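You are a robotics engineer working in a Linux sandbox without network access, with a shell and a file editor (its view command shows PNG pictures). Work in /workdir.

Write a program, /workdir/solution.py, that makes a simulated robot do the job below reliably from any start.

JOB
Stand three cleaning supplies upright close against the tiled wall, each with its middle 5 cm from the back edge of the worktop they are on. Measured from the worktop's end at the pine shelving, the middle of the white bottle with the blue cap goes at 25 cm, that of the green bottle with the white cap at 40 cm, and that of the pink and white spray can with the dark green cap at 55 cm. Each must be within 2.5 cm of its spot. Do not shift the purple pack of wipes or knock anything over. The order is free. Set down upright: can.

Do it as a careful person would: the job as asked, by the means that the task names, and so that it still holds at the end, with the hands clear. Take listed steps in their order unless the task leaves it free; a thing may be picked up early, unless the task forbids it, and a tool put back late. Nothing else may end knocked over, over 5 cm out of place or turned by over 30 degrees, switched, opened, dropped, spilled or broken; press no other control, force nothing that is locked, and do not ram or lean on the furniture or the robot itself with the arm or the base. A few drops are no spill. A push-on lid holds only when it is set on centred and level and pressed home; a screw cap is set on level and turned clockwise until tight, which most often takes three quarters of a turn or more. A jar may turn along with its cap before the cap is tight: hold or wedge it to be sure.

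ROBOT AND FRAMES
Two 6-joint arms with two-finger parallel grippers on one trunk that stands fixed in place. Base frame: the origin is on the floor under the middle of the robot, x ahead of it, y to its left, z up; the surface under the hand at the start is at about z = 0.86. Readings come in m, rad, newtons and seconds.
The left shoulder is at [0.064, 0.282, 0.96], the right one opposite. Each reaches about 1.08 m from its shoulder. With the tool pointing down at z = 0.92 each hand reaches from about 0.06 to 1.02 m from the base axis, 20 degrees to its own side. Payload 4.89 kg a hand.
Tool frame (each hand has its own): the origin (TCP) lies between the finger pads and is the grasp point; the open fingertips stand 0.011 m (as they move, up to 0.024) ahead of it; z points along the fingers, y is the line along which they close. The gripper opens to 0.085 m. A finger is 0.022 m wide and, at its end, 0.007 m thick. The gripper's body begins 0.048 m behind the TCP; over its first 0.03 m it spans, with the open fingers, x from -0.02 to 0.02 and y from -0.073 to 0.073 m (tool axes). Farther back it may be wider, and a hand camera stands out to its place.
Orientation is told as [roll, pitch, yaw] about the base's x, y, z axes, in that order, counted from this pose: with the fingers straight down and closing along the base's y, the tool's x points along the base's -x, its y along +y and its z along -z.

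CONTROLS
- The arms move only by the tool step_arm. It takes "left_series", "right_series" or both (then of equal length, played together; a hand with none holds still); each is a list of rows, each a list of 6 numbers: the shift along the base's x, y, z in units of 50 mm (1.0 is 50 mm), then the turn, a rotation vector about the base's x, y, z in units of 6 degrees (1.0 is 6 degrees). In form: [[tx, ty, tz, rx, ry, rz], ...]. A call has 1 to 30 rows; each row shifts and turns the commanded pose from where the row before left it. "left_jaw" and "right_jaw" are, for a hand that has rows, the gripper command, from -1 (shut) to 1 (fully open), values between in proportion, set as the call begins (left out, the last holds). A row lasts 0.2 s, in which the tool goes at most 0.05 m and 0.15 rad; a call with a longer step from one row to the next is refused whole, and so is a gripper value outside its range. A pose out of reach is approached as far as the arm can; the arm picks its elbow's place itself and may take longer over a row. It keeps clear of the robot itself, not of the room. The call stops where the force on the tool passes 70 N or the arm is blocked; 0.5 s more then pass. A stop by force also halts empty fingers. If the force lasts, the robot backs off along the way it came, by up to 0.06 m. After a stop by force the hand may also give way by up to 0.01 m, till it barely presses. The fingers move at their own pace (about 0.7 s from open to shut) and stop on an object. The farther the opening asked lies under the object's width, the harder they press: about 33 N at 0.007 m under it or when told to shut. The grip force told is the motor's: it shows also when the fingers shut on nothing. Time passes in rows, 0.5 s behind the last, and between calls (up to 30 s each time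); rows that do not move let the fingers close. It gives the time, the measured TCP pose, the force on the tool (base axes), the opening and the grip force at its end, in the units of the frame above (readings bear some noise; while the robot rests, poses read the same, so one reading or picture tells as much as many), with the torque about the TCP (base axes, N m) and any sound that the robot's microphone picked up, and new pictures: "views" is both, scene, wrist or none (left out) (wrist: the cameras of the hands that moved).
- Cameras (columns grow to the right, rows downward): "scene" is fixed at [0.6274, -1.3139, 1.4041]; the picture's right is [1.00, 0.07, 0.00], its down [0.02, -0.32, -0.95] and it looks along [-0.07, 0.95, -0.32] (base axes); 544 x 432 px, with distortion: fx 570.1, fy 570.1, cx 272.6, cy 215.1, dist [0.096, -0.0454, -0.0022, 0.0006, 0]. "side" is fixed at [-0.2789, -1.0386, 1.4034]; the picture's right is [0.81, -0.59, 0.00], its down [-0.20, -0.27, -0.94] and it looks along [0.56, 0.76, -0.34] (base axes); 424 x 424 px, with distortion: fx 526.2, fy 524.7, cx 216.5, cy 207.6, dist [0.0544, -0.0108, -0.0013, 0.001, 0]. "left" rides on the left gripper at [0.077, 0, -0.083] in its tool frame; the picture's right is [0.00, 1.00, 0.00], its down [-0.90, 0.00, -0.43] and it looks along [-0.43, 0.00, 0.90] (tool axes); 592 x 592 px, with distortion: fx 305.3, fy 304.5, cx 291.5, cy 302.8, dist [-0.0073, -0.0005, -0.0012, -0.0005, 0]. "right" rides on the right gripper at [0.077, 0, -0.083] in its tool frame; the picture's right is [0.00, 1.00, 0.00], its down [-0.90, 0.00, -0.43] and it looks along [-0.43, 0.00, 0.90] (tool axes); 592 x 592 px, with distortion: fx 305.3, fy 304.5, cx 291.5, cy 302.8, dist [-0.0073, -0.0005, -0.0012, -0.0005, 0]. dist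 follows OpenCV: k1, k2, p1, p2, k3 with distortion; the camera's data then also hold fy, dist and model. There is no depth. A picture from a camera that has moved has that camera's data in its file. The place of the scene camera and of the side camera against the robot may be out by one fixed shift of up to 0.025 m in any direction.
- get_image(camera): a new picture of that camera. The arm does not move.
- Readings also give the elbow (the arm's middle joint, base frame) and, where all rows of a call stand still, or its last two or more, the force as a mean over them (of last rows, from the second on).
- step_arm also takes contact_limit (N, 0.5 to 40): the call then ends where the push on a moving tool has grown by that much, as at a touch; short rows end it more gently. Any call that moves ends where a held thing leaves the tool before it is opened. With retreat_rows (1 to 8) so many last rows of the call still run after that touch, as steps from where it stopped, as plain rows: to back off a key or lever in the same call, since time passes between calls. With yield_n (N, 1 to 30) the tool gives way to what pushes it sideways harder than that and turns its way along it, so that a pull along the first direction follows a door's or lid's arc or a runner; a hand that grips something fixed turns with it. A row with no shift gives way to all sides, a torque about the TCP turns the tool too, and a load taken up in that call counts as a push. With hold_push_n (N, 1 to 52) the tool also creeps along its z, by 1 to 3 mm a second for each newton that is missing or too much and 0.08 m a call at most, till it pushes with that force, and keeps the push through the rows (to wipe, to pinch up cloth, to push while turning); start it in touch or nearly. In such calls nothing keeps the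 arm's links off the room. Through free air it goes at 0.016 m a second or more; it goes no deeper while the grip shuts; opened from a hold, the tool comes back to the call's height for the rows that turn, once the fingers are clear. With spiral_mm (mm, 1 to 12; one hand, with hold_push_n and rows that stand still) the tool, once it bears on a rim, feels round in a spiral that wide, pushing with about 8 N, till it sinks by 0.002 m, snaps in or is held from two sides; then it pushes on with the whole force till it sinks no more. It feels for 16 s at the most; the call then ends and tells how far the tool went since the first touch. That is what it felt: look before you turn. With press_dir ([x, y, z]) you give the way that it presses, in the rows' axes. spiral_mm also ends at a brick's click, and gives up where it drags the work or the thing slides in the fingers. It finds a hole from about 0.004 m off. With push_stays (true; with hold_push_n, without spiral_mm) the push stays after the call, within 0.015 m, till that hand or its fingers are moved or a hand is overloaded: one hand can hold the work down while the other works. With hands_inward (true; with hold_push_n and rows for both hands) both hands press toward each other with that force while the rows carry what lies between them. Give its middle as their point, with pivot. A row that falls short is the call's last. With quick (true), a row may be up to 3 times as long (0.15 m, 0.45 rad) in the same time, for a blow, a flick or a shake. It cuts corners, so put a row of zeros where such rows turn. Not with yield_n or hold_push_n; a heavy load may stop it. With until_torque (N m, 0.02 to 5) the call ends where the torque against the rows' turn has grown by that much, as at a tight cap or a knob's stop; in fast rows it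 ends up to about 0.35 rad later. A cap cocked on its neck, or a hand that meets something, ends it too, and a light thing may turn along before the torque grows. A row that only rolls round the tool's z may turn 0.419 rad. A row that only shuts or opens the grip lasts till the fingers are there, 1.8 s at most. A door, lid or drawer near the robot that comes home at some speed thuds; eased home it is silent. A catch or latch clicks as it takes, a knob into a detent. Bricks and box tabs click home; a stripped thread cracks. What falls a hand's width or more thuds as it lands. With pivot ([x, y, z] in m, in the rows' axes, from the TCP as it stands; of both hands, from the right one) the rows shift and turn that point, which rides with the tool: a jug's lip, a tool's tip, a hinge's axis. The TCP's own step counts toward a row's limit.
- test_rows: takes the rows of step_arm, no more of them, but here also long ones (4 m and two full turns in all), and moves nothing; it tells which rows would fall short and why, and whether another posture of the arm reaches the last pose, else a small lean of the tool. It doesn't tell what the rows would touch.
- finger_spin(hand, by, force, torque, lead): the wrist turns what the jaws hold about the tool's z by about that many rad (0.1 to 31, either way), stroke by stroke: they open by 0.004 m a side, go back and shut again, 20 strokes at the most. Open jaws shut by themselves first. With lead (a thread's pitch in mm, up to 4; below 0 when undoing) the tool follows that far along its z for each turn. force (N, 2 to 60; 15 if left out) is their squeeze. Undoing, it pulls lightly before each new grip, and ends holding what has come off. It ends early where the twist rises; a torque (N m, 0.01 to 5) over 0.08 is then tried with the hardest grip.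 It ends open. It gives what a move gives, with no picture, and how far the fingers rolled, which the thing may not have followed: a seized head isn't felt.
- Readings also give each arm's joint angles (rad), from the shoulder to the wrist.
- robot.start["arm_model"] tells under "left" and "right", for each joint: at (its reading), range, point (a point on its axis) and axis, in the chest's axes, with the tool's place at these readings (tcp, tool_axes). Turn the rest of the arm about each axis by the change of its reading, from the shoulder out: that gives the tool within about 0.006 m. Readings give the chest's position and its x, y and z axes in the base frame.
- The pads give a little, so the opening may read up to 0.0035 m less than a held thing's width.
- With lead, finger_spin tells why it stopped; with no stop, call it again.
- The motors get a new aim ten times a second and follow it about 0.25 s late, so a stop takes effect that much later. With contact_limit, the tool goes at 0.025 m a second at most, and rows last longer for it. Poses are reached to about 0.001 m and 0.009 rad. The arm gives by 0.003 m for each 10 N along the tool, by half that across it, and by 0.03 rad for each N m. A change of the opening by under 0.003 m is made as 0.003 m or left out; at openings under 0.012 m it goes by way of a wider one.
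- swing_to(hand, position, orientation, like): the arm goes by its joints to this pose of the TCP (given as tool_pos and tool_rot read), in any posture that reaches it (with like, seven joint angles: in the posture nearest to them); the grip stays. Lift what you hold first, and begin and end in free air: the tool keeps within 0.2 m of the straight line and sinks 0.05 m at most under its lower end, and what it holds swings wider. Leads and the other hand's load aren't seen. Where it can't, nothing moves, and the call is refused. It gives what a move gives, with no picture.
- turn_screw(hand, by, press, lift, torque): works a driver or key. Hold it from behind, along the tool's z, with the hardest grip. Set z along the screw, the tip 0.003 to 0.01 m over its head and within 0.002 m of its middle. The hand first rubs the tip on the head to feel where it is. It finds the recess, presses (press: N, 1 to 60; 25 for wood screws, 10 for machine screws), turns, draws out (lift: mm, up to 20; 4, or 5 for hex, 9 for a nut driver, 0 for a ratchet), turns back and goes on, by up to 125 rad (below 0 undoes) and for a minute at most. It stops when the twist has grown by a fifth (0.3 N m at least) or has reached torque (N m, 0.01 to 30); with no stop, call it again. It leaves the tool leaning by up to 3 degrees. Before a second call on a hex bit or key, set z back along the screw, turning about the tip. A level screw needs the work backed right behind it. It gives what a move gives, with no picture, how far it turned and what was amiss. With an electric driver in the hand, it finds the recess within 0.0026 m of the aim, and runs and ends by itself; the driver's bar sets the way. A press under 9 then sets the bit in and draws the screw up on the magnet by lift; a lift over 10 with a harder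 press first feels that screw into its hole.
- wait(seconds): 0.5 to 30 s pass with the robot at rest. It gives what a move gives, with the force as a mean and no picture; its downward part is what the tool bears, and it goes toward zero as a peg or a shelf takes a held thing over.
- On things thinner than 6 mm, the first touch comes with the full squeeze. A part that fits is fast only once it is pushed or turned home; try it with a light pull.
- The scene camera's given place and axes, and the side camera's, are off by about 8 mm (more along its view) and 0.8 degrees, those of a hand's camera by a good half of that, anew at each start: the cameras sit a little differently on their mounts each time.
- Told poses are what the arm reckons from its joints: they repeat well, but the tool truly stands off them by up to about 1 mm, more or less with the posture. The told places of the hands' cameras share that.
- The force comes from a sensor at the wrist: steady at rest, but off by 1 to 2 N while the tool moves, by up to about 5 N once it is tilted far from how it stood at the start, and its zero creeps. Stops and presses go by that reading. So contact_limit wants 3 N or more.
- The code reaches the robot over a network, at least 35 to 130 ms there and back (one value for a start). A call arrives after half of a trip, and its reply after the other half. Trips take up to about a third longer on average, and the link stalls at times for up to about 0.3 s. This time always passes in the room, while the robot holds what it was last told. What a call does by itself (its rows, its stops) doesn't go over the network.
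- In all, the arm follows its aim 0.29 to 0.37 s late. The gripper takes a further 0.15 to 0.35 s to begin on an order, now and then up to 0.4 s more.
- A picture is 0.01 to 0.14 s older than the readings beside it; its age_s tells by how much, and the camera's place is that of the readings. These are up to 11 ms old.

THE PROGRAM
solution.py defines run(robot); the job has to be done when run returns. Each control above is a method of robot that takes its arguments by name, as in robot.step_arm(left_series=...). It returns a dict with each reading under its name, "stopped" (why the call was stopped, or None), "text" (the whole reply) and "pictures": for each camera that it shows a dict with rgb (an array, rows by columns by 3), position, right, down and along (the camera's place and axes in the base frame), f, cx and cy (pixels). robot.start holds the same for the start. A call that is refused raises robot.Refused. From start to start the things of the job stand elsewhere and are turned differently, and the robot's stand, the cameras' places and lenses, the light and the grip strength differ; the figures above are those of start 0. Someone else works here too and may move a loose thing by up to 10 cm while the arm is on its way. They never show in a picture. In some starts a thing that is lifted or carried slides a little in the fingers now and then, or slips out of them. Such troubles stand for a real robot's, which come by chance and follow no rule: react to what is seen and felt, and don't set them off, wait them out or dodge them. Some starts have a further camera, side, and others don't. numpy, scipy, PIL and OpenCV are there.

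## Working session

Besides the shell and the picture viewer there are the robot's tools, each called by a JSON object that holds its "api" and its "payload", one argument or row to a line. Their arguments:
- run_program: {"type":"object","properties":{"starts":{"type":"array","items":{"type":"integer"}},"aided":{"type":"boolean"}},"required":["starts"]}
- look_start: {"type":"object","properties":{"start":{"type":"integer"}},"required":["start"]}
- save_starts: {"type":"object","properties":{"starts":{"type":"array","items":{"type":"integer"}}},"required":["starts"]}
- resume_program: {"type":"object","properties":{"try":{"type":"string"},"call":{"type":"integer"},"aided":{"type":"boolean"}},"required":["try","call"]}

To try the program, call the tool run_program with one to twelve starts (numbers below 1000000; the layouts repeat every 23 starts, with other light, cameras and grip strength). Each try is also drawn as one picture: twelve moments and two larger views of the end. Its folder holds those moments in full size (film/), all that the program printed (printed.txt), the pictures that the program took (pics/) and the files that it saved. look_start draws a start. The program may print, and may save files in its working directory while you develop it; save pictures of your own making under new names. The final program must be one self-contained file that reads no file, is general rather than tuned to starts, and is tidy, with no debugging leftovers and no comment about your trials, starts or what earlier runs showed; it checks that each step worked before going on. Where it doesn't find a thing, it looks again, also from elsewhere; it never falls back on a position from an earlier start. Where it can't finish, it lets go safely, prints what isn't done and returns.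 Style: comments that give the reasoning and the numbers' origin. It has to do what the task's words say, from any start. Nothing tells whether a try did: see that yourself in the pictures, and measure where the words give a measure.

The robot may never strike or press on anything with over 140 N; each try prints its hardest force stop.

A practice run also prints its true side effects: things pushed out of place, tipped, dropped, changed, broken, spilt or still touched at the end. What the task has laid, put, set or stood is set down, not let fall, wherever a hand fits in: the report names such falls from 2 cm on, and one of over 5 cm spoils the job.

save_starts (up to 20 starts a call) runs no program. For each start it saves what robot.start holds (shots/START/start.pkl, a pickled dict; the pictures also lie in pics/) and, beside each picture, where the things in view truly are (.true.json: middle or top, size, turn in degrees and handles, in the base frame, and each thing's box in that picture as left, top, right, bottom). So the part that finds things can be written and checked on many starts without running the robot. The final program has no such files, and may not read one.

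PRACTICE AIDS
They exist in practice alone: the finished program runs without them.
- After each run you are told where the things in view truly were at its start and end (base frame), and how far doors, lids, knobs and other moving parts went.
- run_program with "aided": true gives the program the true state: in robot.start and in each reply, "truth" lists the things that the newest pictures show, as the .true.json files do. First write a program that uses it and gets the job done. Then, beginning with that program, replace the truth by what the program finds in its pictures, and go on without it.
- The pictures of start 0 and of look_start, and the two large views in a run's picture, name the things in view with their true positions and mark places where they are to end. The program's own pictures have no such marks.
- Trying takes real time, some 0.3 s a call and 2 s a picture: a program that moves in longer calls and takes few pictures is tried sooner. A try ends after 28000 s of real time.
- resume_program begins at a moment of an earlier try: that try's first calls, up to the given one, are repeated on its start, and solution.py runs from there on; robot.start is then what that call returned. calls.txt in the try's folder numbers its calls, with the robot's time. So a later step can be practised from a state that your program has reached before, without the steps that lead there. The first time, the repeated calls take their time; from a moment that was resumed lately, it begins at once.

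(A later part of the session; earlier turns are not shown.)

```bash
cd /workdir; cat src/e_job.py; cat src/d_body.py
```

```text
# ---------------------------------------------------------------------------------------------
# The job
# ---------------------------------------------------------------------------------------------

def stations(left, right):
    """Poses for both hands, each given as (x, y, z, tilt in degrees)."""
    return {hand: np.array([*pose[:3], pose[3] * DEG, 0]) for hand, pose in zip(HANDS, (left, right))}


# Close to the robot and half a metre over the worktop, so they are free wherever the room stands.
PARKED = stations((0.27, 0.33, 1.42, 0), (0.27, -0.33, 1.42, 0))
IN_FRONT = stations((0.36, 0.20, 1.37, 0), (0.36, -0.25, 1.37, 0))
LOOKING_UP = stations((0.40, 0.15, 1.42, 25), (0.40, -0.25, 1.42, 25))
LOOKING_BACK = stations((0.30, 0.15, 1.35, -30), (0.30, -0.25, 1.35, -35))

SURE = 0.15  # likeness: a supply that is there scores 0.22 and more, a chance match 0.11 at most
ON_SPOT = 0.016  # the 0.025 allowed, less the error of the measuring
AIM_DEPTH = SPOT_DEPTH + 0.004  # leaves a bottle's 0.04 half width some more room to the tiles
NUDGE = 0.012  # a supply that shows farther than this from where it was found has been moved
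SLOW, LOADED = 0.12, 0.16  # speeds: of the hand around a supply, and with one in its fingers
MOST_TRIES = 10  # for each supply
MOST_CARRIES = 8


class Job:
    """Looks, moves one supply, and looks again, until all of them stand on their spots."""

    def __init__(self, robot):
        self.body = Body(robot)
        self.arms = {hand: Arm(robot.start, hand) for hand in HANDS}
        self.mounts, self.room, self.views, self.placements = {}, None, [], {}
        self.tries, self.missed_picks, self.close_views = dict.fromkeys(SUPPLIES, 0), [], []

    def planner(self):
        return Planner(self.arms, self.room, self.body.poses(), self.placements, self.missed_picks)

    def look(self, hand):
        return self.body.view(hand).remounted(*self.mounts[hand])

    def go(self, hand, pose):
        route = self.planner().route(hand, self.body.pose(hand), pose)
        if route is None:
            raise Trouble(f"the {hand} arm has no clear way")
        self.body.move(hand, route[1:])

    def visit(self, poses):
        """Brings the empty hands to their poses, and returns those that got there."""
        arrived = []
        for hand, pose in poses.items():
            with suppress(Trouble):
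                self.go(hand, pose)
                arrived.append(hand)
        return arrived

    def over_worktop(self, left=0.23, right=0.62):
        """Stations that look down on the back of the worktop, that far from its end."""
        return stations(*((*self.room.point(0.42, along, 0.40), 22) for along in (left, right)))

    # -- Looking ------------------------------------------------------------------------------

    def take_bearings(self):
        """Finds the cameras' mounts and the room: roughly from afar, then from over the worktop."""
        shots = {hand: [] for hand in HANDS}

        def measure(hands):
            for hand in hands:
                tool = self.body.pose(hand)[:3], self.body.axes(hand)
                shots[hand].append((self.body.view(hand), tool))
                self.mounts[hand] = find_mount(*zip(*shots[hand]))
            views = [view.remounted(*self.mounts[hand]) for hand in HANDS for view, _ in shots[hand]]
            self.room = find_room(views) or self.room

        self.body.follow({hand: [shifted(pose, 0.09 * UP)] for hand, pose in self.body.poses().items()})
        for poses in (IN_FRONT, LOOKING_UP, PARKED):
            self.body.follow({hand: [pose] for hand, pose in poses.items()})
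            measure(HANDS)
            if self.room:
                return measure(self.visit(self.over_worktop()))
        raise Trouble("the worktop's back edge and end were not found")

    def survey(self):
        """Finds the supplies afresh from two stations a hand, and from more while one is missing.
        Close looks that have set an earlier finding right count too."""
        self.views = self.close_views[-2:]
        tour = [self.over_worktop(), IN_FRONT, PARKED, LOOKING_BACK, self.over_worktop(0.4, 0.75)]
        for count, poses in enumerate(tour, 1):
            self.views += [self.look(hand) for hand in self.visit(poses)]
            if count >= 2:
                matches = [find(self.views, supply, self.room) for supply in SUPPLIES]
                self.placements = {placement.supply: placement for placement, score in matches if score > SURE}
                if len(self.placements) == len(SUPPLIES):
                    break
        self.visit(PARKED)

    # -- Deciding -----------------------------------------------------------------------------

    def spot(self, supply):
        return Placement.standing(supply, *self.room.point(AIM_DEPTH, supply.spot)[:2], self.room.yaw)

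    def stopovers(self, placement, upright):
        """Placements for a supply on bare bits of the worktop's front, where the arms are freest."""
        kind = Placement.standing if upright else partial(Placement.lying, on_edge=placement.on_edge)
        alongs = sorted(np.arange(0.2, 0.9, 0.075), key=lambda along: abs(self.room.point(0, along)[1]))
        for turn, along in itertools.product([0] if upright else [90, -90, 45, -45], alongs):
            stopover = kind(placement.supply, *self.room.point(0.64, along)[:2], self.room.yaw + turn * DEG)
            if is_bare(self.views, stopover, placement):
                yield stopover

    def foresight(self, placement):
        """A planner for the time when a supply has been brought to a placement."""
        return Planner(self.arms, self.room, PARKED, self.placements | {placement.supply: placement})

    def by_stopover(self, placement):
        """A transfer to where the supply can be gripped anew for its spot, or None."""
        planner = self.planner()
        for stopover in self.stopovers(placement, placement.upright):
            transfer = planner.transfer(placement, stopover)
            if transfer and self.foresight(transfer.goal).transfer(transfer.goal, self.spot(placement.supply)):
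                return transfer
        return None

    def by_dragging(self, placement):
        """A transfer that slides a hemmed-in lying supply to where its middle can be gripped, or None."""
        planner = self.planner()
        for length in () if placement.upright else (0.06, 0.10, 0.15):
            found = []
            for turn in np.arange(0, 360, 30) * DEG:
                goal = replace(placement, foot=placement.foot + length * heading(placement.yaw + turn))
                if self.room.bears(goal) and is_bare(self.views, goal, placement):
                    later = self.foresight(goal)
                    picks = [pick for hand in HANDS for pick in later.picks(hand, goal, grasp_choices)]
                    if picks and (transfer := planner.drag(placement, goal)):
                        found.append((transfer.merit + max(pick[0] for pick in picks), transfer))
            if found:
                return max(found, key=lambda entry: entry[0])[1]
        return None

    def next_transfer(self):
        """Lying supplies go first, since the hand needs the most room for them; then the easiest."""
        planner = self.planner()
        for upright in (False, True):
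            waiting = [placement for supply, placement in self.placements.items() if self.tries[supply] < MOST_TRIES
                       and placement.upright == upright and self.room.off_spot(placement) > ON_SPOT]
            direct = (planner.transfer(placement, self.spot(placement.supply)) for placement in waiting)
            indirect = (way(placement) for way in (self.by_stopover, self.by_dragging) for placement in waiting)
            transfer = (max(filter(None, direct), key=lambda transfer: transfer.merit, default=None)
                        or next(filter(None, indirect), None))
            if transfer:
                return transfer
        return None

    # -- Handling -----------------------------------------------------------------------------

    def reach_for(self, transfer):
        """Puts the open fingers around the supply, aiming anew from a picture before each leg."""
        hand, supply, height = transfer.hand, transfer.grasp.supply, transfer.grasp.height
        found, views = self.placements[supply], list(self.views)
        self.go(hand, transfer.entry[0])
        if transfer.opening < FULL_OPENING:
            self.body.set_jaws(hand, transfer.opening)
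        # Wide open across a bottle's thin side, the fingers have the room to turn it square.
        most_turn = (16 if found.upright and transfer.opening - transfer.grasp.width > 0.03 else 8) * DEG
        # One picture tells less well where a lying supply is, and a finger that meets it does no harm.
        most_shift = NUDGE if found.upright else 2 * NUDGE
        for waypoint in transfer.entry[1:]:
            views.append(view := self.look(hand))
            now = refit([view], found, freedoms=2)
            seen = self.placements[supply] = refit(views, self.placements[supply], reaches=(0.005, 0.002))
            moved = found.distance(now) > most_shift or likeness([view], now) < SURE / 2
            if moved or abs(wrap(seen.yaw - found.yaw)) > most_turn:
                self.close_views.append(view)
                raise Trouble("it is not where it was" if moved else "it is turned otherwise than it seemed")
            self.close_views = []
            aim = shifted(waypoint, seen.at(height) - found.at(height))
            self.body.move(hand, [aim], SLOW, contact_limit=6)

    def grip(self, hand, grasp):
        """Shuts the fingers. They turn a bottle square, so their opening tells which side they hold."""
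        self.body.set_jaws(hand, 0)
        misfit = lambda grasp: abs(self.body.opening(hand) - grasp.width)
        grasp = min(grasp, replace(grasp, across_wide=not grasp.across_wide), key=misfit)
        if misfit(grasp) > 0.01:
            raise Trouble(f"the fingers shut to {self.body.opening(hand) * 1000:.0f} mm")
        return GripWatch(self.look(hand), self.body.pose(hand), grasp)

    def holds(self, hand):
        return self.body.opening(hand) > 0.012  # the green cap's tip, less what the pads give

    def has_slid(self, hand, watch):
        if not self.holds(hand):
            raise Trouble("it slipped out of the fingers")
        return watch.has_slid(self.look(hand), self.body.pose(hand))

    def carry(self, hand, watch, path):
        """Follows a path, with a look at the load after each leg and at least every 0.25 m. Returns
        True once the load rests at the path's end, False as soon as the path needs planning anew."""
        *flight, hover, place = path
        goal = watch.grasp.held_at(place)
        legs = [(pose, {}) for pose in sample_path(flight, step=0.25)] + [(hover, {"contact_limit": 5})]
        for pose, options in legs:
            if path_length([self.body.pose(hand), pose]) < 0.005:
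                continue
            stopped = self.body.follow({hand: [pose]}, LOADED, **options)
            if stopped:
                self.body.set_jaws(hand, 0)  # empty fingers need a moment to show it
            if self.has_slid(hand, watch) or stopped:
                return False
        touched = self.body.lower(hand, HOVER + 0.015)
        self.has_slid(hand, watch)
        # A touch at another height than the worktop's is on something else, or with the load askew.
        return touched and watch.grasp.held_at(self.body.pose(hand)).distance(goal) < 0.015

    def set_down(self, hand, watch, goals):
        """Brings the load to the first of the goals that it can reach as it now sits in the hand. If it
        reaches none, or has slid down onto the worktop, it is put down where it is, for a new grip."""
        for _ in range(MOST_CARRIES):
            planner = self.planner()
            ways = (planner.carry(hand, watch.grasp, self.body.pose(hand), goal) for goal in goals)
            way = next(filter(None, ways), None)
            if way and self.carry(hand, watch, way[1]):
                return
            held = watch.grasp.held_at(self.body.pose(hand))
            steady = not 7 * DEG < np.arccos(np.clip(held.axes[2, 2], -1, 1)) < 70 * DEG  # it stands or lies
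            if way is None or steady and self.room.drop(held) < HOVER / 2:
                break
        self.body.lower(hand, max(self.room.drop(held), 0) + 0.015)

    def perform(self, transfer):
        """Moves one supply. However that goes, the hand ends empty and parked."""
        hand, supply, opening = transfer.hand, transfer.grasp.supply, transfer.opening
        self.tries[supply] += 1
        watch = None
        try:
            self.reach_for(transfer)
            origin = self.placements.pop(supply)  # from here on, only a new survey tells where it is
            watch = self.grip(hand, transfer.grasp)
            if transfer.dragged:  # the heaviest of them weighs 7.6 N, and takes less than that to slide
                end = shifted(self.body.pose(hand), (transfer.goal.foot - origin.foot) * (1, 1, 0))
                self.body.move(hand, [end], SLOW, contact_limit=12)
            else:
                self.set_down(hand, watch, [transfer.goal, *self.stopovers(origin, True), origin])
                opening = FULL_OPENING
        except Trouble as trouble:
            print(f"The {supply.name} needs another try: {trouble}.")
            if watch is None:
                self.missed_picks.append(transfer.entry[-1])
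        if self.holds(hand):
            self.body.set_jaws(hand, opening)
        _, path = self.planner().way_out(hand, self.body.pose(hand), supply, self.body.opening(hand))
        self.body.follow({hand: path[1:]}, SLOW)
        self.visit({hand: PARKED[hand]})
        if self.body.opening(hand) < FULL_OPENING - 0.002:
            self.body.set_jaws(hand, FULL_OPENING)

    def report(self):
        for supply in SUPPLIES:
            placement = self.placements.get(supply)
            if placement is None:
                print(f"Not done: the {supply.name} was not found.")
            elif not placement.upright:
                print(f"Not done: the {supply.name} lies on its side.")
            else:
                off = self.room.off_spot(placement)
                print(f"{'Done' if off <= ON_SPOT else 'Not done'}: the {supply.name} stands "
                      f"{off * 1000:.0f} mm from its spot.")


def run(robot):
    job = Job(robot)
    try:
        job.take_bearings()
        job.survey()
        while transfer := job.next_transfer():
            job.perform(transfer)
            job.survey()
    except Trouble as trouble:
        print(f"Stopped: {trouble}.")
    job.report()


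# ---------------------------------------------------------------------------------------------
# Moving the hands
# ---------------------------------------------------------------------------------------------

ROW_TIME = 0.2
ROW_UNITS = np.array([0.05] * 3 + [6 * DEG] * 3)
MOST_ROWS = 30
STILL = [[0.0] * 6]
TOOL_DOWN = np.diag([-1.0, 1.0, -1.0])  # the pose that the robot's angles are counted from


class Body:
    """The robot's controls in terms of tool poses, with the newest readings."""

    def __init__(self, robot):
        self.robot = robot
        self.reading = robot.start
        # The yaw is carried along because a reading can't tell +180 from -180 degrees.
        self.yaws = dict.fromkeys(HANDS, 0.0)

    def axes(self, hand):
        return Rotation.from_euler("xyz", self.reading[f"{hand}_tool_rot"]).as_matrix() @ TOOL_DOWN

    def pose(self, hand):
        axes = self.axes(hand)
        yaw = self.yaws[hand] + wrap(np.arctan2(-axes[0, 1], axes[1, 1]) - self.yaws[hand])
        return np.r_[self.reading[f"{hand}_tool_pos"], np.arctan2(-axes[2, 0], -axes[2, 2]), yaw]

    def poses(self):
        return {hand: self.pose(hand) for hand in HANDS}

    def opening(self, hand):
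        return self.reading[f"{hand}_gripper_width"]

    def step(self, **arguments):
        """One call of step_arm; returns why it was stopped or refused, or None."""
        try:
            self.reading = self.robot.step_arm(**arguments)
        except self.robot.Refused as refusal:
            return str(refusal)
        return self.reading["stopped"]

    def rows(self, hand, poses):
        """Rows that lead from the hand's measured pose through the given ones."""
        points = np.vstack([self.pose(hand)[:3], poses[:, :3]])
        turns = Rotation.from_matrix(np.concatenate([self.axes(hand)[None], tool_axes(poses)]))
        steps = np.hstack([np.diff(points, axis=0), (turns[1:] * turns[:-1].inv()).as_rotvec()])
        return (steps / ROW_UNITS).tolist()

    def follow(self, paths, speed=0.2, **options):
        """Moves each hand along its waypoints; returns why a call was stopped, or None."""
        legs = {hand: timed([self.pose(hand), *path], speed) for hand, path in paths.items()}
        count = max(map(len, legs.values()))
        for poses in legs.values():
            poses += poses[-1:] * (count - len(poses))
        for chunk in np.array_split(np.arange(count), -(-count // (MOST_ROWS - 1))):
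            parts = {hand: np.array(poses)[chunk] for hand, poses in legs.items()}
            rows = {f"{hand}_series": self.rows(hand, part) + STILL for hand, part in parts.items()}
            stopped = self.step(**rows, **options)
            for hand, part in parts.items():
                nearest = np.linalg.norm(part[:, :3] - self.pose(hand)[:3], axis=1).argmin()
                self.yaws[hand] = part[nearest if stopped else -1, 4]
                if not stopped and np.linalg.norm(self.pose(hand)[:3] - part[-1, :3]) > 0.01:
                    stopped = f"the {hand} hand fell short"
            if stopped:
                return stopped
        return None

    def move(self, hand, path, speed=0.2, **options):
        stopped = self.follow({hand: path}, speed, **options)
        if stopped:
            raise Trouble(f"the {hand} arm was stopped: {stopped}")

    def lower(self, hand, distance):
        """Sinks by at most `distance`; returns whether it ended on a touch. Rows of 1.5 mm keep
        what the arm's lag adds to the 4 N of the touch to a few newtons."""
        depths = np.arange(0.0015, distance, 0.0015)
        poses = np.array([shifted(self.pose(hand), -depth * UP) for depth in depths])
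        return any(self.step(**{f"{hand}_series": self.rows(hand, part)}, contact_limit=4)
                   for part in np.array_split(poses, -(-len(poses) // MOST_ROWS)))

    def set_jaws(self, hand, opening):
        """Opens or shuts the fingers; 1.2 s cover their delay and their travel."""
        command = float(np.clip(2 * opening / FULL_OPENING - 1, -1, 1))
        self.step(**{f"{hand}_series": STILL * 6, f"{hand}_jaw": command})

    def picture(self, camera):
        return self.robot.get_image(camera=camera)["pictures"][camera]

    def view(self, hand):
        return View.of(self.picture(hand), self.opening(hand))


def timed(path, speed):
    """One pose a row along the waypoints, each leg eased in and out so that a load isn't jerked."""
    poses = []
    for a, b in zip(path, path[1:]):
        length = max(np.linalg.norm(b[:3] - a[:3]), 0.36 * np.linalg.norm(b[3:] - a[3:]))
        if length > 5e-4 or (b is path[-1] and not poses):
            count = int(np.ceil(length / (speed * ROW_TIME))) + 2
            shares = np.minimum(1.0, np.minimum(np.arange(1, count + 1), np.arange(count, 0, -1)) / 3)
            shares = np.cumsum(shares) / shares.sum()
            poses += [a + share * (b - a) for share in shares]
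    return poses
```

```bash
cd /workdir; cat src/c_plan.py
```

```text
# ---------------------------------------------------------------------------------------------
# The arms' geometry and the choice of grasps and paths
# ---------------------------------------------------------------------------------------------

class Arm:
    """Closed-form inverse kinematics in the elbow-up posture, and the arm's bulk as spheres.
    The right arm is the left one's mirror image."""

    SHOULDER, UPPER_ARM, FOREARM = 5, 10, 22  # how many of the spheres reach to the end of each

    def __init__(self, start, hand):
        model = start["arm_model"][hand]
        self.hand = hand
        self.mirror = np.array([1.0, 1.0 if hand == "left" else -1.0, 1.0])
        joints = [0, 1, 3, 4, 5, 6]  # the third reading belongs to no joint
        base, shoulder, elbow, wrist, knee, flange = np.array(model["point"])[joints]
        _, sideways, _, _, link, _ = np.array(model["axis"])[joints]
        hub = knee + ((flange - knee) @ link) * link  # where the last two axes cross
        across = lambda v: np.linalg.norm(v - (v @ sideways) * sideways)
        self.base = (base + start["chest position"]) * self.mirror
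        self.upper, self.fore = across(elbow - shoulder), across(wrist - elbow)
        self.link = across(hub - wrist)
        self.offset = abs((hub - base) @ sideways)
        self.upper_offset = abs((shoulder - base) @ sideways)
        self.tool = np.linalg.norm(model["tcp"] - hub)
        self.limits = np.array(model["range"])[joints]

    def solve(self, poses):
        """For each pose: the joint angles, the room to the arm's limits as a length, and the
        spheres of the links from the shoulder out."""
        axes = tool_axes(poses)
        tool_x, tool_z = axes[..., 0] * self.mirror, axes[..., 2] * self.mirror
        tcp = poses[:, :3] * self.mirror
        dot = lambda a, b: (a * b).sum(-1)
        hub = tcp - self.tool * tool_z
        out = hub - self.base
        radius = np.hypot(out[:, 0], out[:, 1])
        pan = np.arctan2(out[:, 1], out[:, 0]) + np.arcsin(np.minimum(self.offset / radius, 1))
        ahead = np.column_stack([np.cos(pan), np.sin(pan), 0 * pan])
        side = np.cross(UP, ahead)
        link = np.cross(tool_z, side)
        link /= np.linalg.norm(link, axis=1, keepdims=True) + 1e-9
        wrist = hub + self.offset * side - self.link * link
        far, high = dot(wrist - self.base, ahead), wrist[:, 2] - self.base[2]
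        span = np.hypot(far, high)
        bend = np.arccos(np.clip((span ** 2 - self.upper ** 2 - self.fore ** 2)
                                 / (2 * self.upper * self.fore), -1, 1))
        lean = np.arctan2(far, high) - np.arctan2(self.fore * np.sin(bend),
                                                  self.upper + self.fore * np.cos(bend))
        pitch = lean + bend - np.arctan2(-link[:, 2], dot(link, ahead))
        swing = np.arccos(np.clip(-dot(tool_z, side), -1, 1))
        roll = np.arctan2(dot(np.cross(link, tool_x), tool_z), -dot(link, tool_x))
        angles = np.column_stack([-pan, lean, bend, pitch, swing, roll])

        # Keep off the stretched elbow, the base's axis, the wrist's singular pose and the joints'
        # ends; 1 rad counts as 0.1 m.
        to_ends = np.minimum(angles - self.limits[:, 0], self.limits[:, 1] - angles).min(axis=1)
        room = np.min([self.upper + self.fore - span - 0.005, radius - self.offset - 0.03,
                       0.1 * (np.sin(swing) - 0.3), 0.1 * (to_ends - 0.15)], axis=0)

        base = np.broadcast_to(self.base, hub.shape)
        elbow = base + self.upper * (np.sin(lean)[:, None] * ahead + np.cos(lean)[:, None] * UP)
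        inward = self.upper_offset * side
        # (from, to, radius as seen in the scene pictures, number of spheres)
        capsules = [(base - 0.7 * inward, base - 1.16 * inward, 0.06, 2),
                    (base - inward, elbow - inward, 0.06, 8), (elbow - 0.6 * inward, elbow, 0.06, 2),
                    (elbow, wrist, 0.042, 10), (wrist + 0.015 * side, hub - self.link * link, 0.047, 5),
                    (hub - self.link * link, hub + 0.015 * link, 0.047, 4),
                    (hub - 0.015 * tool_z, tcp - 0.14 * tool_z, 0.045, 4)]
        centres = np.concatenate([np.linspace(a, b, n, axis=1) for a, b, _, n in capsules], axis=1)
        radii = np.repeat([c[2] for c in capsules], [c[3] for c in capsules])
        return angles, room, with_radii(centres * self.mirror, radii)


def with_radii(centres, radii):
    return np.concatenate([centres, np.broadcast_to(radii, centres.shape[:-1])[..., None]], -1)


def hand_spheres(opening):
    """The gripper and its camera in the tool's frame, from the sizes in the robot's description."""
    spheres = [(0, 0, -0.095, 0.04), (0.077, 0, -0.095, 0.032), (0.045, 0, -0.115, 0.03)]
    for side in (-1, 1):
        spheres += [(x, side * (opening / 2 + 0.003), z, 0.005)
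                    for x in (-0.006, 0.006) for z in (0.014, -0.005)]
        spheres += [(0, side * (opening / 2 + 0.009), -0.026, 0.013),
                    (0, side * (opening / 2 + 0.012), -0.045, 0.016),
                    (0, side * (opening / 4 + 0.031), -0.07, 0.021)]
    return np.array(spheres)


def carried(spheres, poses):
    """Spheres given in the tool's frame, at each of the poses."""
    centres = poses[:, None, :3] + np.einsum("nij,kj->nki", tool_axes(poses), spheres[:, :3])
    return with_radii(centres, spheres[:, 3])


def sphere_gap(a, b):
    a, b = a.reshape(-1, 4), b.reshape(-1, 4)
    return (cdist(a[:, :3], b[:, :3]) - a[:, 3:] - b[:, 3]).min() if len(b) else np.inf


def box_gap(spheres, low, high):
    beyond = np.maximum(np.array(low) - spheres[..., :3], spheres[..., :3] - np.array(high))
    distance = np.linalg.norm(np.maximum(beyond, 0), axis=-1) + np.minimum(beyond.max(axis=-1), 0)
    return (distance - spheres[..., 3]).min()


def sample_path(path, step=0.02):
    """Poses along straight legs between waypoints; a turn counts by its sweep at the wrist."""
    poses = [np.array(path[:1], float)]
    for a, b in zip(path, path[1:]):
        count = int(max(np.linalg.norm(b[:3] - a[:3]), 0.25 * np.linalg.norm(b[3:] - a[3:])) / step)
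        poses.append(np.linspace(a, b, count + 2)[1:])
    return np.vstack(poses)


@dataclass(frozen=True, eq=False)
class Transfer:
    """A planned move of one supply: the hand, its way in to the grasp, and how the supply ends."""
    hand: str
    grasp: Grasp
    opening: float
    entry: list
    goal: Placement
    merit: float
    dragged: bool = False


# Heights over the worktop. Sponges, mugs and brushes, up to LOW_THINGS tall, may be anywhere. Glass
# jugs and jars hardly show in a picture, so the back of the worktop to both sides of the row of
# spots counts as filled up to TALL_THINGS.
LOW_THINGS = 0.10
TALL_THINGS = 0.23
CARRYING_HEIGHTS = (0.135, 0.265)  # of the load's foot: over the low things, over the other supplies
HOVER = 0.025  # of a supply's foot, where the feeling for the worktop begins
AMPLE_GAP = 0.025  # more clearance than this is worth nothing more
LEAST_GAP = 0.003
FAR = 5.0


class Planner:
    """Chooses grasps and paths by their clearance from the room, the supplies and the robot."""

    # The robot's camera mast, measured in the scene pictures.
    MAST = np.array([(-0.085, 0, z, 0.03) for z in np.arange(0.8, 1.45, 0.04)] + [(-0.06, 0, 1.52, 0.12)])
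    SOLIDS = [((-FAR, -FAR, -FAR), (0, FAR, FAR)),  # wall
              ((-FAR, -FAR, -FAR), (SHELVING_DEPTH, 0, FAR)),  # shelving
              ((-FAR, -FAR, 0.08), (0.86, -0.09, 0.22)),  # the open door that juts out of it
              ((-FAR, -FAR, -FAR), (0.35, WHITE.spot - 0.115, TALL_THINGS - 0.04)),
              ((-FAR, CAN.spot + 0.15, -FAR), (0.35, FAR, TALL_THINGS))]
    # Where the tallest of the low things stand. Even a landing hand keeps its camera out of it.
    WASHING_UP = ((0.35, 0, -FAR), (0.50, FAR, LOW_THINGS))
    # The pack of wipes may lie anywhere along the front edge, and jut out over it. An arm that
    # turns outward swings its shoulder forward at that height.
    WIPES = ((0, 0, -FAR), (WORKTOP_DEPTH + 0.02, FAR, 0.055))

    def __init__(self, arms, room, hand_poses, placements, missed_picks=()):
        self.arms, self.room, self.hand_poses, self.placements = arms, room, hand_poses, placements
        self.missed_picks = missed_picks

    def gap(self, hand, path, opening=FULL_OPENING, grasp=None, ignore=None, landing=False):
        """The least clearance along a path. `ignore` is the supply that the hand goes for; when
        `landing`, the hand and its load may come down among the low things."""
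        arm, poses = self.arms[hand], sample_path(path)
        angles, room, links = arm.solve(poses)
        if room.min() < 0 or np.abs(np.diff(angles, axis=0)).max(initial=0) > 0.4:
            return min(room.min(), -0.001)
        gripper = carried(hand_spheres(opening), poses)
        load = carried(grasp.in_tool().spheres(), poses) if grasp else gripper[:, :0]
        everything = np.concatenate([links, gripper, load], axis=1)
        local = lambda spheres: with_radii(self.room.local(spheres[..., :3]), spheres[..., 3])

        other = HANDS[hand == "left"]
        other_pose = self.hand_poses[other][None]
        robot = np.vstack([self.MAST, self.arms[other].solve(other_pose)[2][0],
                           carried(hand_spheres(FULL_OPENING), other_pose)[0]])
        supplies = np.vstack([np.zeros((0, 4))] + [
            p.spheres() for s, p in self.placements.items() if s is not ignore])
        stand = np.array([(*(arm.base * arm.mirror - UP * drop), 0.075) for drop in (0, 0.06, 0.12)])
        inner, outer = links[:, None, :Arm.UPPER_ARM], everything[:, Arm.FOREARM:, None]
        to_own_arm = (np.linalg.norm(outer[..., :3] - inner[..., :3], axis=-1) - outer[..., 3] - inner[..., 3]).min()
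        robot_parts = everything[:, :everything.shape[1] - load.shape[1]]
        stooping = poses[:, 2].min() < WORKTOP_Z + 0.05  # for a supply that lies
        among_low = (links[:, :-2] if landing else everything)[:, Arm.SHOULDER:]
        # The robot holds its parts some 0.03 m apart by itself, so they get that much more.
        gaps = [room.min(), sphere_gap(everything, robot) - 0.03, to_own_arm - 0.02,
                sphere_gap(outer, stand) - 0.02, sphere_gap(everything, supplies),
                box_gap(local(among_low), (-FAR, 0, -FAR), (WORKTOP_DEPTH, FAR, LOW_THINGS)),
                box_gap(local(robot_parts), (-FAR, 0, -FAR), (WORKTOP_DEPTH, FAR, 0)) + 0.015 * landing,
                box_gap(local(gripper[:, :3]), *self.WASHING_UP) + (0.04 if stooping else 0.01),
                box_gap(local(links[:, :Arm.SHOULDER]), *self.WIPES), box_gap(local(robot_parts), *self.SOLIDS[0])]
        gaps += [box_gap(local(robot_parts if landing else everything), *box) for box in self.SOLIDS[1:]]
        return min(AMPLE_GAP, *gaps)

    def best_path(self, hand, paths, **kwargs):
        """Of the paths, the one with the best balance of clearance and shortness, and its merit."""
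        best = None, -np.inf
        for path in sorted(paths, key=path_length):
            cost = 0.01 * path_length(path)
            if AMPLE_GAP - cost <= best[1]:
                break
            gap = self.gap(hand, path, **kwargs)
            if gap >= LEAST_GAP and gap - cost > best[1]:
                best = path, gap - cost
        return best

    def route(self, hand, start, goal):
        """A path for the empty hand: straight, or over everything, or by way of the arm's front."""
        paths = [[start, goal]]
        for height in (0.33, 0.42):
            up, over = (np.r_[p[:2], max(p[2], WORKTOP_Z + height), p[3:]] for p in (start, goal))
            front = np.array([0.38, 0.2 * self.arms[hand].mirror[1], WORKTOP_Z + height, 10 * DEG, 0])
            for via in ([up], [over], [up, over], [front], [up, front], [front, over], [up, front, over]):
                paths.append([start, *via, goal])
        return self.best_path(hand, paths)[0]

    def leanings(self, hand, pose):
        """The pose as it is, and leaning more away from the shoulder, which gains reach higher up."""
        out = pose[:3] - self.arms[hand].base * self.arms[hand].mirror
        least = 20 * DEG * np.cos(pose[4] - np.arctan2(out[1], out[0]))
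        return [pose] + [np.r_[pose[:3], least, pose[4]]] * int((least - pose[3]) * least > 0)

    def entries(self, hand, pick, upright):
        """Ways for the open hand to a pose around a supply, each from where its camera sees it."""
        if not upright:
            over = np.r_[pick[:2], WORKTOP_Z + LOW_THINGS + 0.07, pick[3:]]
            return [[pose, shifted(pick, 0.05 * UP), pick] for pose in self.leanings(hand, over)]
        over = np.r_[pick[:2], WORKTOP_Z + TALL_THINGS + 0.045, pick[3:]]
        back = shifted(pick, -0.09 * heading(pick[4]) + 0.045 * UP)  # the fingertips are clear of it
        behind = np.r_[back[:2] - 0.06 * heading(pick[4])[:2], WORKTOP_Z + 0.30, back[3:]]
        return [[pose, (over + pick) / 2, pick] for pose in self.leanings(hand, over)] + [[behind, back, pick]]

    def way_out(self, hand, pose, supply, opening=FULL_OPENING):
        """The clearest way up from a pose at a supply, as (gap, path): an entry in reverse, always rising."""
        paths = [[np.r_[p[:2], max(p[2], pose[2] + 0.02 * count), p[3:]] for count, p in enumerate(entry[::-1])]
                 for entry in self.entries(hand, pose, upright=pose[2] > WORKTOP_Z + 0.07)]
        gaps = [self.gap(hand, path, opening, ignore=supply, landing=True) for path in paths]
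        return max(gaps), paths[np.argmax(gaps)]

    @cache
    def picks(self, hand, placement, choices):
        """The workable ones of the ways that `choices` gives to take a supply, as (merit, grasp, opening,
        entry), best first. Those like one that has failed lose merit, and drop out at the third miss."""
        found = []
        for cost, grasp, yaw, opening in choices(placement):
            for turn in (wrap(yaw), wrap(yaw) - np.copysign(2 * np.pi, wrap(yaw))):
                pick = grasp.pose(placement, turn)
                misses = sum(np.linalg.norm(pick[:2] - missed[:2]) < 0.02 and abs(turn - missed[4]) < 45 * DEG
                             for missed in self.missed_picks)
                if abs(turn) < 1.5 * np.pi and misses < 3:
                    entry, merit = self.best_path(hand, self.entries(hand, pick, placement.upright),
                                                  opening=opening, ignore=grasp.supply, landing=True)
                    if entry:
                        found.append((merit - cost - 0.005 * abs(turn) - 0.012 * misses, grasp, opening, entry))
        return sorted(found, key=lambda pick: -pick[0])

    def places(self, hand, grasp, goal):
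        """The workable poses to set a supply down as `goal`, as (merit, pose), best first.
        A standing supply may be turned any way."""
        found = []
        for yaw in self.room.yaw + np.arange(-60, 61, 10) * DEG if goal.upright else [goal.yaw]:
            place = grasp.pose(goal, yaw)
            gap = self.gap(hand, self.lead_in(place) + [place], ignore=grasp.supply, landing=True)
            if gap >= LEAST_GAP:
                gap = min(gap, self.way_out(hand, place, grasp.supply)[0])
            if gap >= LEAST_GAP:
                slack = min(self.arms[hand].solve(place[None])[1][0], 0.06)
                found.append((gap + 0.2 * slack - 0.003 * abs(yaw - self.room.yaw), place))
        return sorted(found, key=lambda entry: -entry[0])

    def set_back(self, pose):
        """The pose kept 0.13 m from the wall. Higher up, the arms reach no nearer."""
        return shifted(pose, -max(0.13 - self.room.local(pose[:3])[0], 0) * heading(self.room.yaw))

    def lead_in(self, place):
        """From the carrying height down to just over a set-down pose."""
        return [shifted(self.set_back(place), CARRYING_HEIGHTS[0] * UP), shifted(place, HOVER * UP)]

    def lift(self, hand, grasp, start, ends, height):
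        """The way up from `start` to over one of `ends`, till all of the load is `height` high, or None."""
        paths = []
        for end in ends:
            rise = max(height - self.room.local(grasp.held_at(end).surface(grasp.supply.body))[:, 2].min(), 0)
            paths.append([start, shifted(start, min(HOVER, rise) * UP), shifted(end, rise * UP)])
        return self.best_path(hand, paths, opening=grasp.width, grasp=grasp, ignore=grasp.supply, landing=True)[0]

    def lifts(self, hand, grasp, start, goal):
        """The workable ways up, as (cost, height, path), best first. A supply that lies is best turned
        upright at once: so it can slide three times as far before it is lost."""
        up = self.set_back(start)
        kinds = [(0, self.leanings(hand, up))]
        if goal.upright and not grasp.held_at(start).upright:
            kinds = [(0, [np.r_[up[:3], grasp.tilt, up[4]]]), (0.006, self.leanings(hand, up))]
        return [(cost + 0.05 * height, height, path) for cost, ends in kinds for height in CARRYING_HEIGHTS
                if (path := self.lift(hand, grasp, start, ends, height))]

    def carry(self, hand, grasp, start, goal):
        """The best way for the loaded hand, as (merit, path), or None. The path ends with a pose
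        that hovers over the goal and one that sets the load down."""
        options = dict(opening=grasp.width, grasp=grasp, ignore=grasp.supply)
        place = grasp.pose(goal, start[4])
        if np.linalg.norm(grasp.held_at(start).foot - goal.foot) < 0.08:  # too near for anything to be between
            hover = shifted(place, HOVER * UP)
            path = [start, np.r_[start[:2], max(start[2], hover[2]), start[3:]], hover, place]
            gap = min(self.gap(hand, path[1:], landing=True, **options), self.way_out(hand, place, grasp.supply)[0])
            if gap >= LEAST_GAP:
                return gap + AMPLE_GAP, path

        found, lifts = [], self.lifts(hand, grasp, start, goal)
        for (merit, place), (cost, height, lift) in itertools.product(self.places(hand, grasp, goal)[:4], lifts):
            end, hover = self.lead_in(place)
            depth, along, _ = self.room.local(lift[-1][:3])
            lane = self.room.local(end[:3])[1]
            detours = [[], [(0.3, lane)], [(depth, lane)], [(0.3, along), (0.3, lane)],
                       [(depth, along + 0.12), (0.3, lane)], [(0.3, lane + 0.12)], [(0.3, lane - 0.12)]]
            paths = [[lift[-1], *(np.r_[self.room.point(*corner)[:2], place[2] + height, end[3:]]
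                                  for corner in detour), end] for detour in detours]
            path, path_merit = self.best_path(hand, paths, **options)
            if path:
                found.append((merit + path_merit - cost, lift + path[1:] + [hover, place]))
                if path_merit > AMPLE_GAP / 2:
                    break
        return max(found, key=lambda way: way[0], default=None)

    def transfer(self, placement, goal):
        """The best way to bring a supply from its placement to `goal`, or None."""
        found = []
        for hand in HANDS:
            workable = 0
            for merit, grasp, opening, entry in self.picks(hand, placement, grasp_choices)[:20]:
                way = self.carry(hand, grasp, entry[-1], goal)
                if way and self.route(hand, self.hand_poses[hand], entry[0]):
                    found.append(Transfer(hand, grasp, opening, entry, grasp.held_at(way[1][-1]), merit + way[0]))
                    workable += 1
                if workable == 3:
                    break
        return max(found, key=lambda transfer: transfer.merit, default=None)

    def drag(self, placement, goal):
        """The best way to slide a lying supply straight over the worktop to `goal`, or None."""
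        found, shift = [], goal.foot - placement.foot
        for hand in HANDS:
            for merit, grasp, opening, entry in self.picks(hand, placement, drag_choices)[:6]:
                # At first it may lean on another supply, so the first quarter of the way isn't checked.
                path = [shifted(entry[-1], share * shift) for share in (0.25, 1)]
                gap = min(self.gap(hand, path, opening, grasp, grasp.supply, landing=True),
                          self.way_out(hand, path[-1], grasp.supply, opening)[0])
                if gap >= LEAST_GAP and self.route(hand, self.hand_poses[hand], entry[0]):
                    found.append(Transfer(hand, grasp, opening, entry, goal, merit + gap, dragged=True))
        return max(found, key=lambda transfer: transfer.merit, default=None)


def drag_choices(placement):
    """As grasp_choices, for a lying supply that isn't lifted: so any part of it will do, from either end."""
    for height, tilt, way in itertools.product((0.025, 0.06, 0.095, 0.13, 0.20), range(60, 121, 10), (1, -1)):
        grasp = Grasp(placement.supply, height, way * 0.011, way * tilt * DEG, across_wide=not placement.on_edge)
        yield 1e-4 * abs(tilt - 90), grasp, placement.yaw + (way < 0) * np.pi, min(grasp.width + 0.025, FULL_OPENING)


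def grasp_choices(placement):
    """Ways to grip a supply, as (cost, grasp, the tool's yaw, opening). A cost is the clearance
    that is worth giving up to avoid that way."""
    supply = placement.supply
    if not placement.upright:
        # Their weight acts about 0.1 m from the foot. Held farther from there, they swing.
        for height, tilt in itertools.product((0.10, 0.112), np.array([52, 58, 65, 78, 90, 102, 115]) * DEG):
            # Gripped as deep as leaves 6 mm between its upper side and the gripper's body.
            depth = 0.048 * np.sin(tilt) - 0.02 * abs(np.cos(tilt)) - 0.006
            back = max(supply.half_widths(height)[0 if placement.on_edge else 1] - depth, 0.004)
            grasp = Grasp(supply, height, back, tilt, across_wide=not placement.on_edge)
            yield 0.012 * abs(tilt - 65 * DEG) + 0.3 * (height - 0.10), grasp, placement.yaw, FULL_OPENING
        return
    for height, tilt in supply.grips:
        # Held 10 mm short of its axis, it stays clear of the gripper's body at these tilts.
        grasp = Grasp(supply, height, 0.010 * min(tilt / 37, 1), tilt * DEG)
        # Higher up a bottle tapers, and has less way to slide before it is lost.
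        cost = 1e-4 * abs(tilt - 55) + 0.7 * (height - supply.grips[0][0])
        if supply.is_round:
            turns = [(yaw * DEG, 0) for yaw in range(-120, 121, 20)]
        else:  # fingers that are somewhat askew turn a bottle square as they shut
            turns = [(placement.yaw + flip + skew * DEG, 7e-4 * abs(skew))
                     for flip in (0, np.pi) for skew in (0, -10, 10, -20, 20)]
            for side in (-1, 1):  # its wide side leaves the open fingers only a few millimetres
                wide = replace(grasp, back=0.004, across_wide=True)
                yield cost + 0.018, wide, placement.yaw + side * np.pi / 2, FULL_OPENING
        for yaw, skew_cost in turns:
            yield cost + skew_cost, grasp, yaw, FULL_OPENING
            yield cost + skew_cost + 0.005, grasp, yaw, grasp.width + 0.022


def path_length(path):
    legs = np.diff(path, axis=0)
    return np.linalg.norm(legs[:, :3], axis=1).sum() + 0.1 * np.linalg.norm(legs[:, 3:], axis=1).sum()
```

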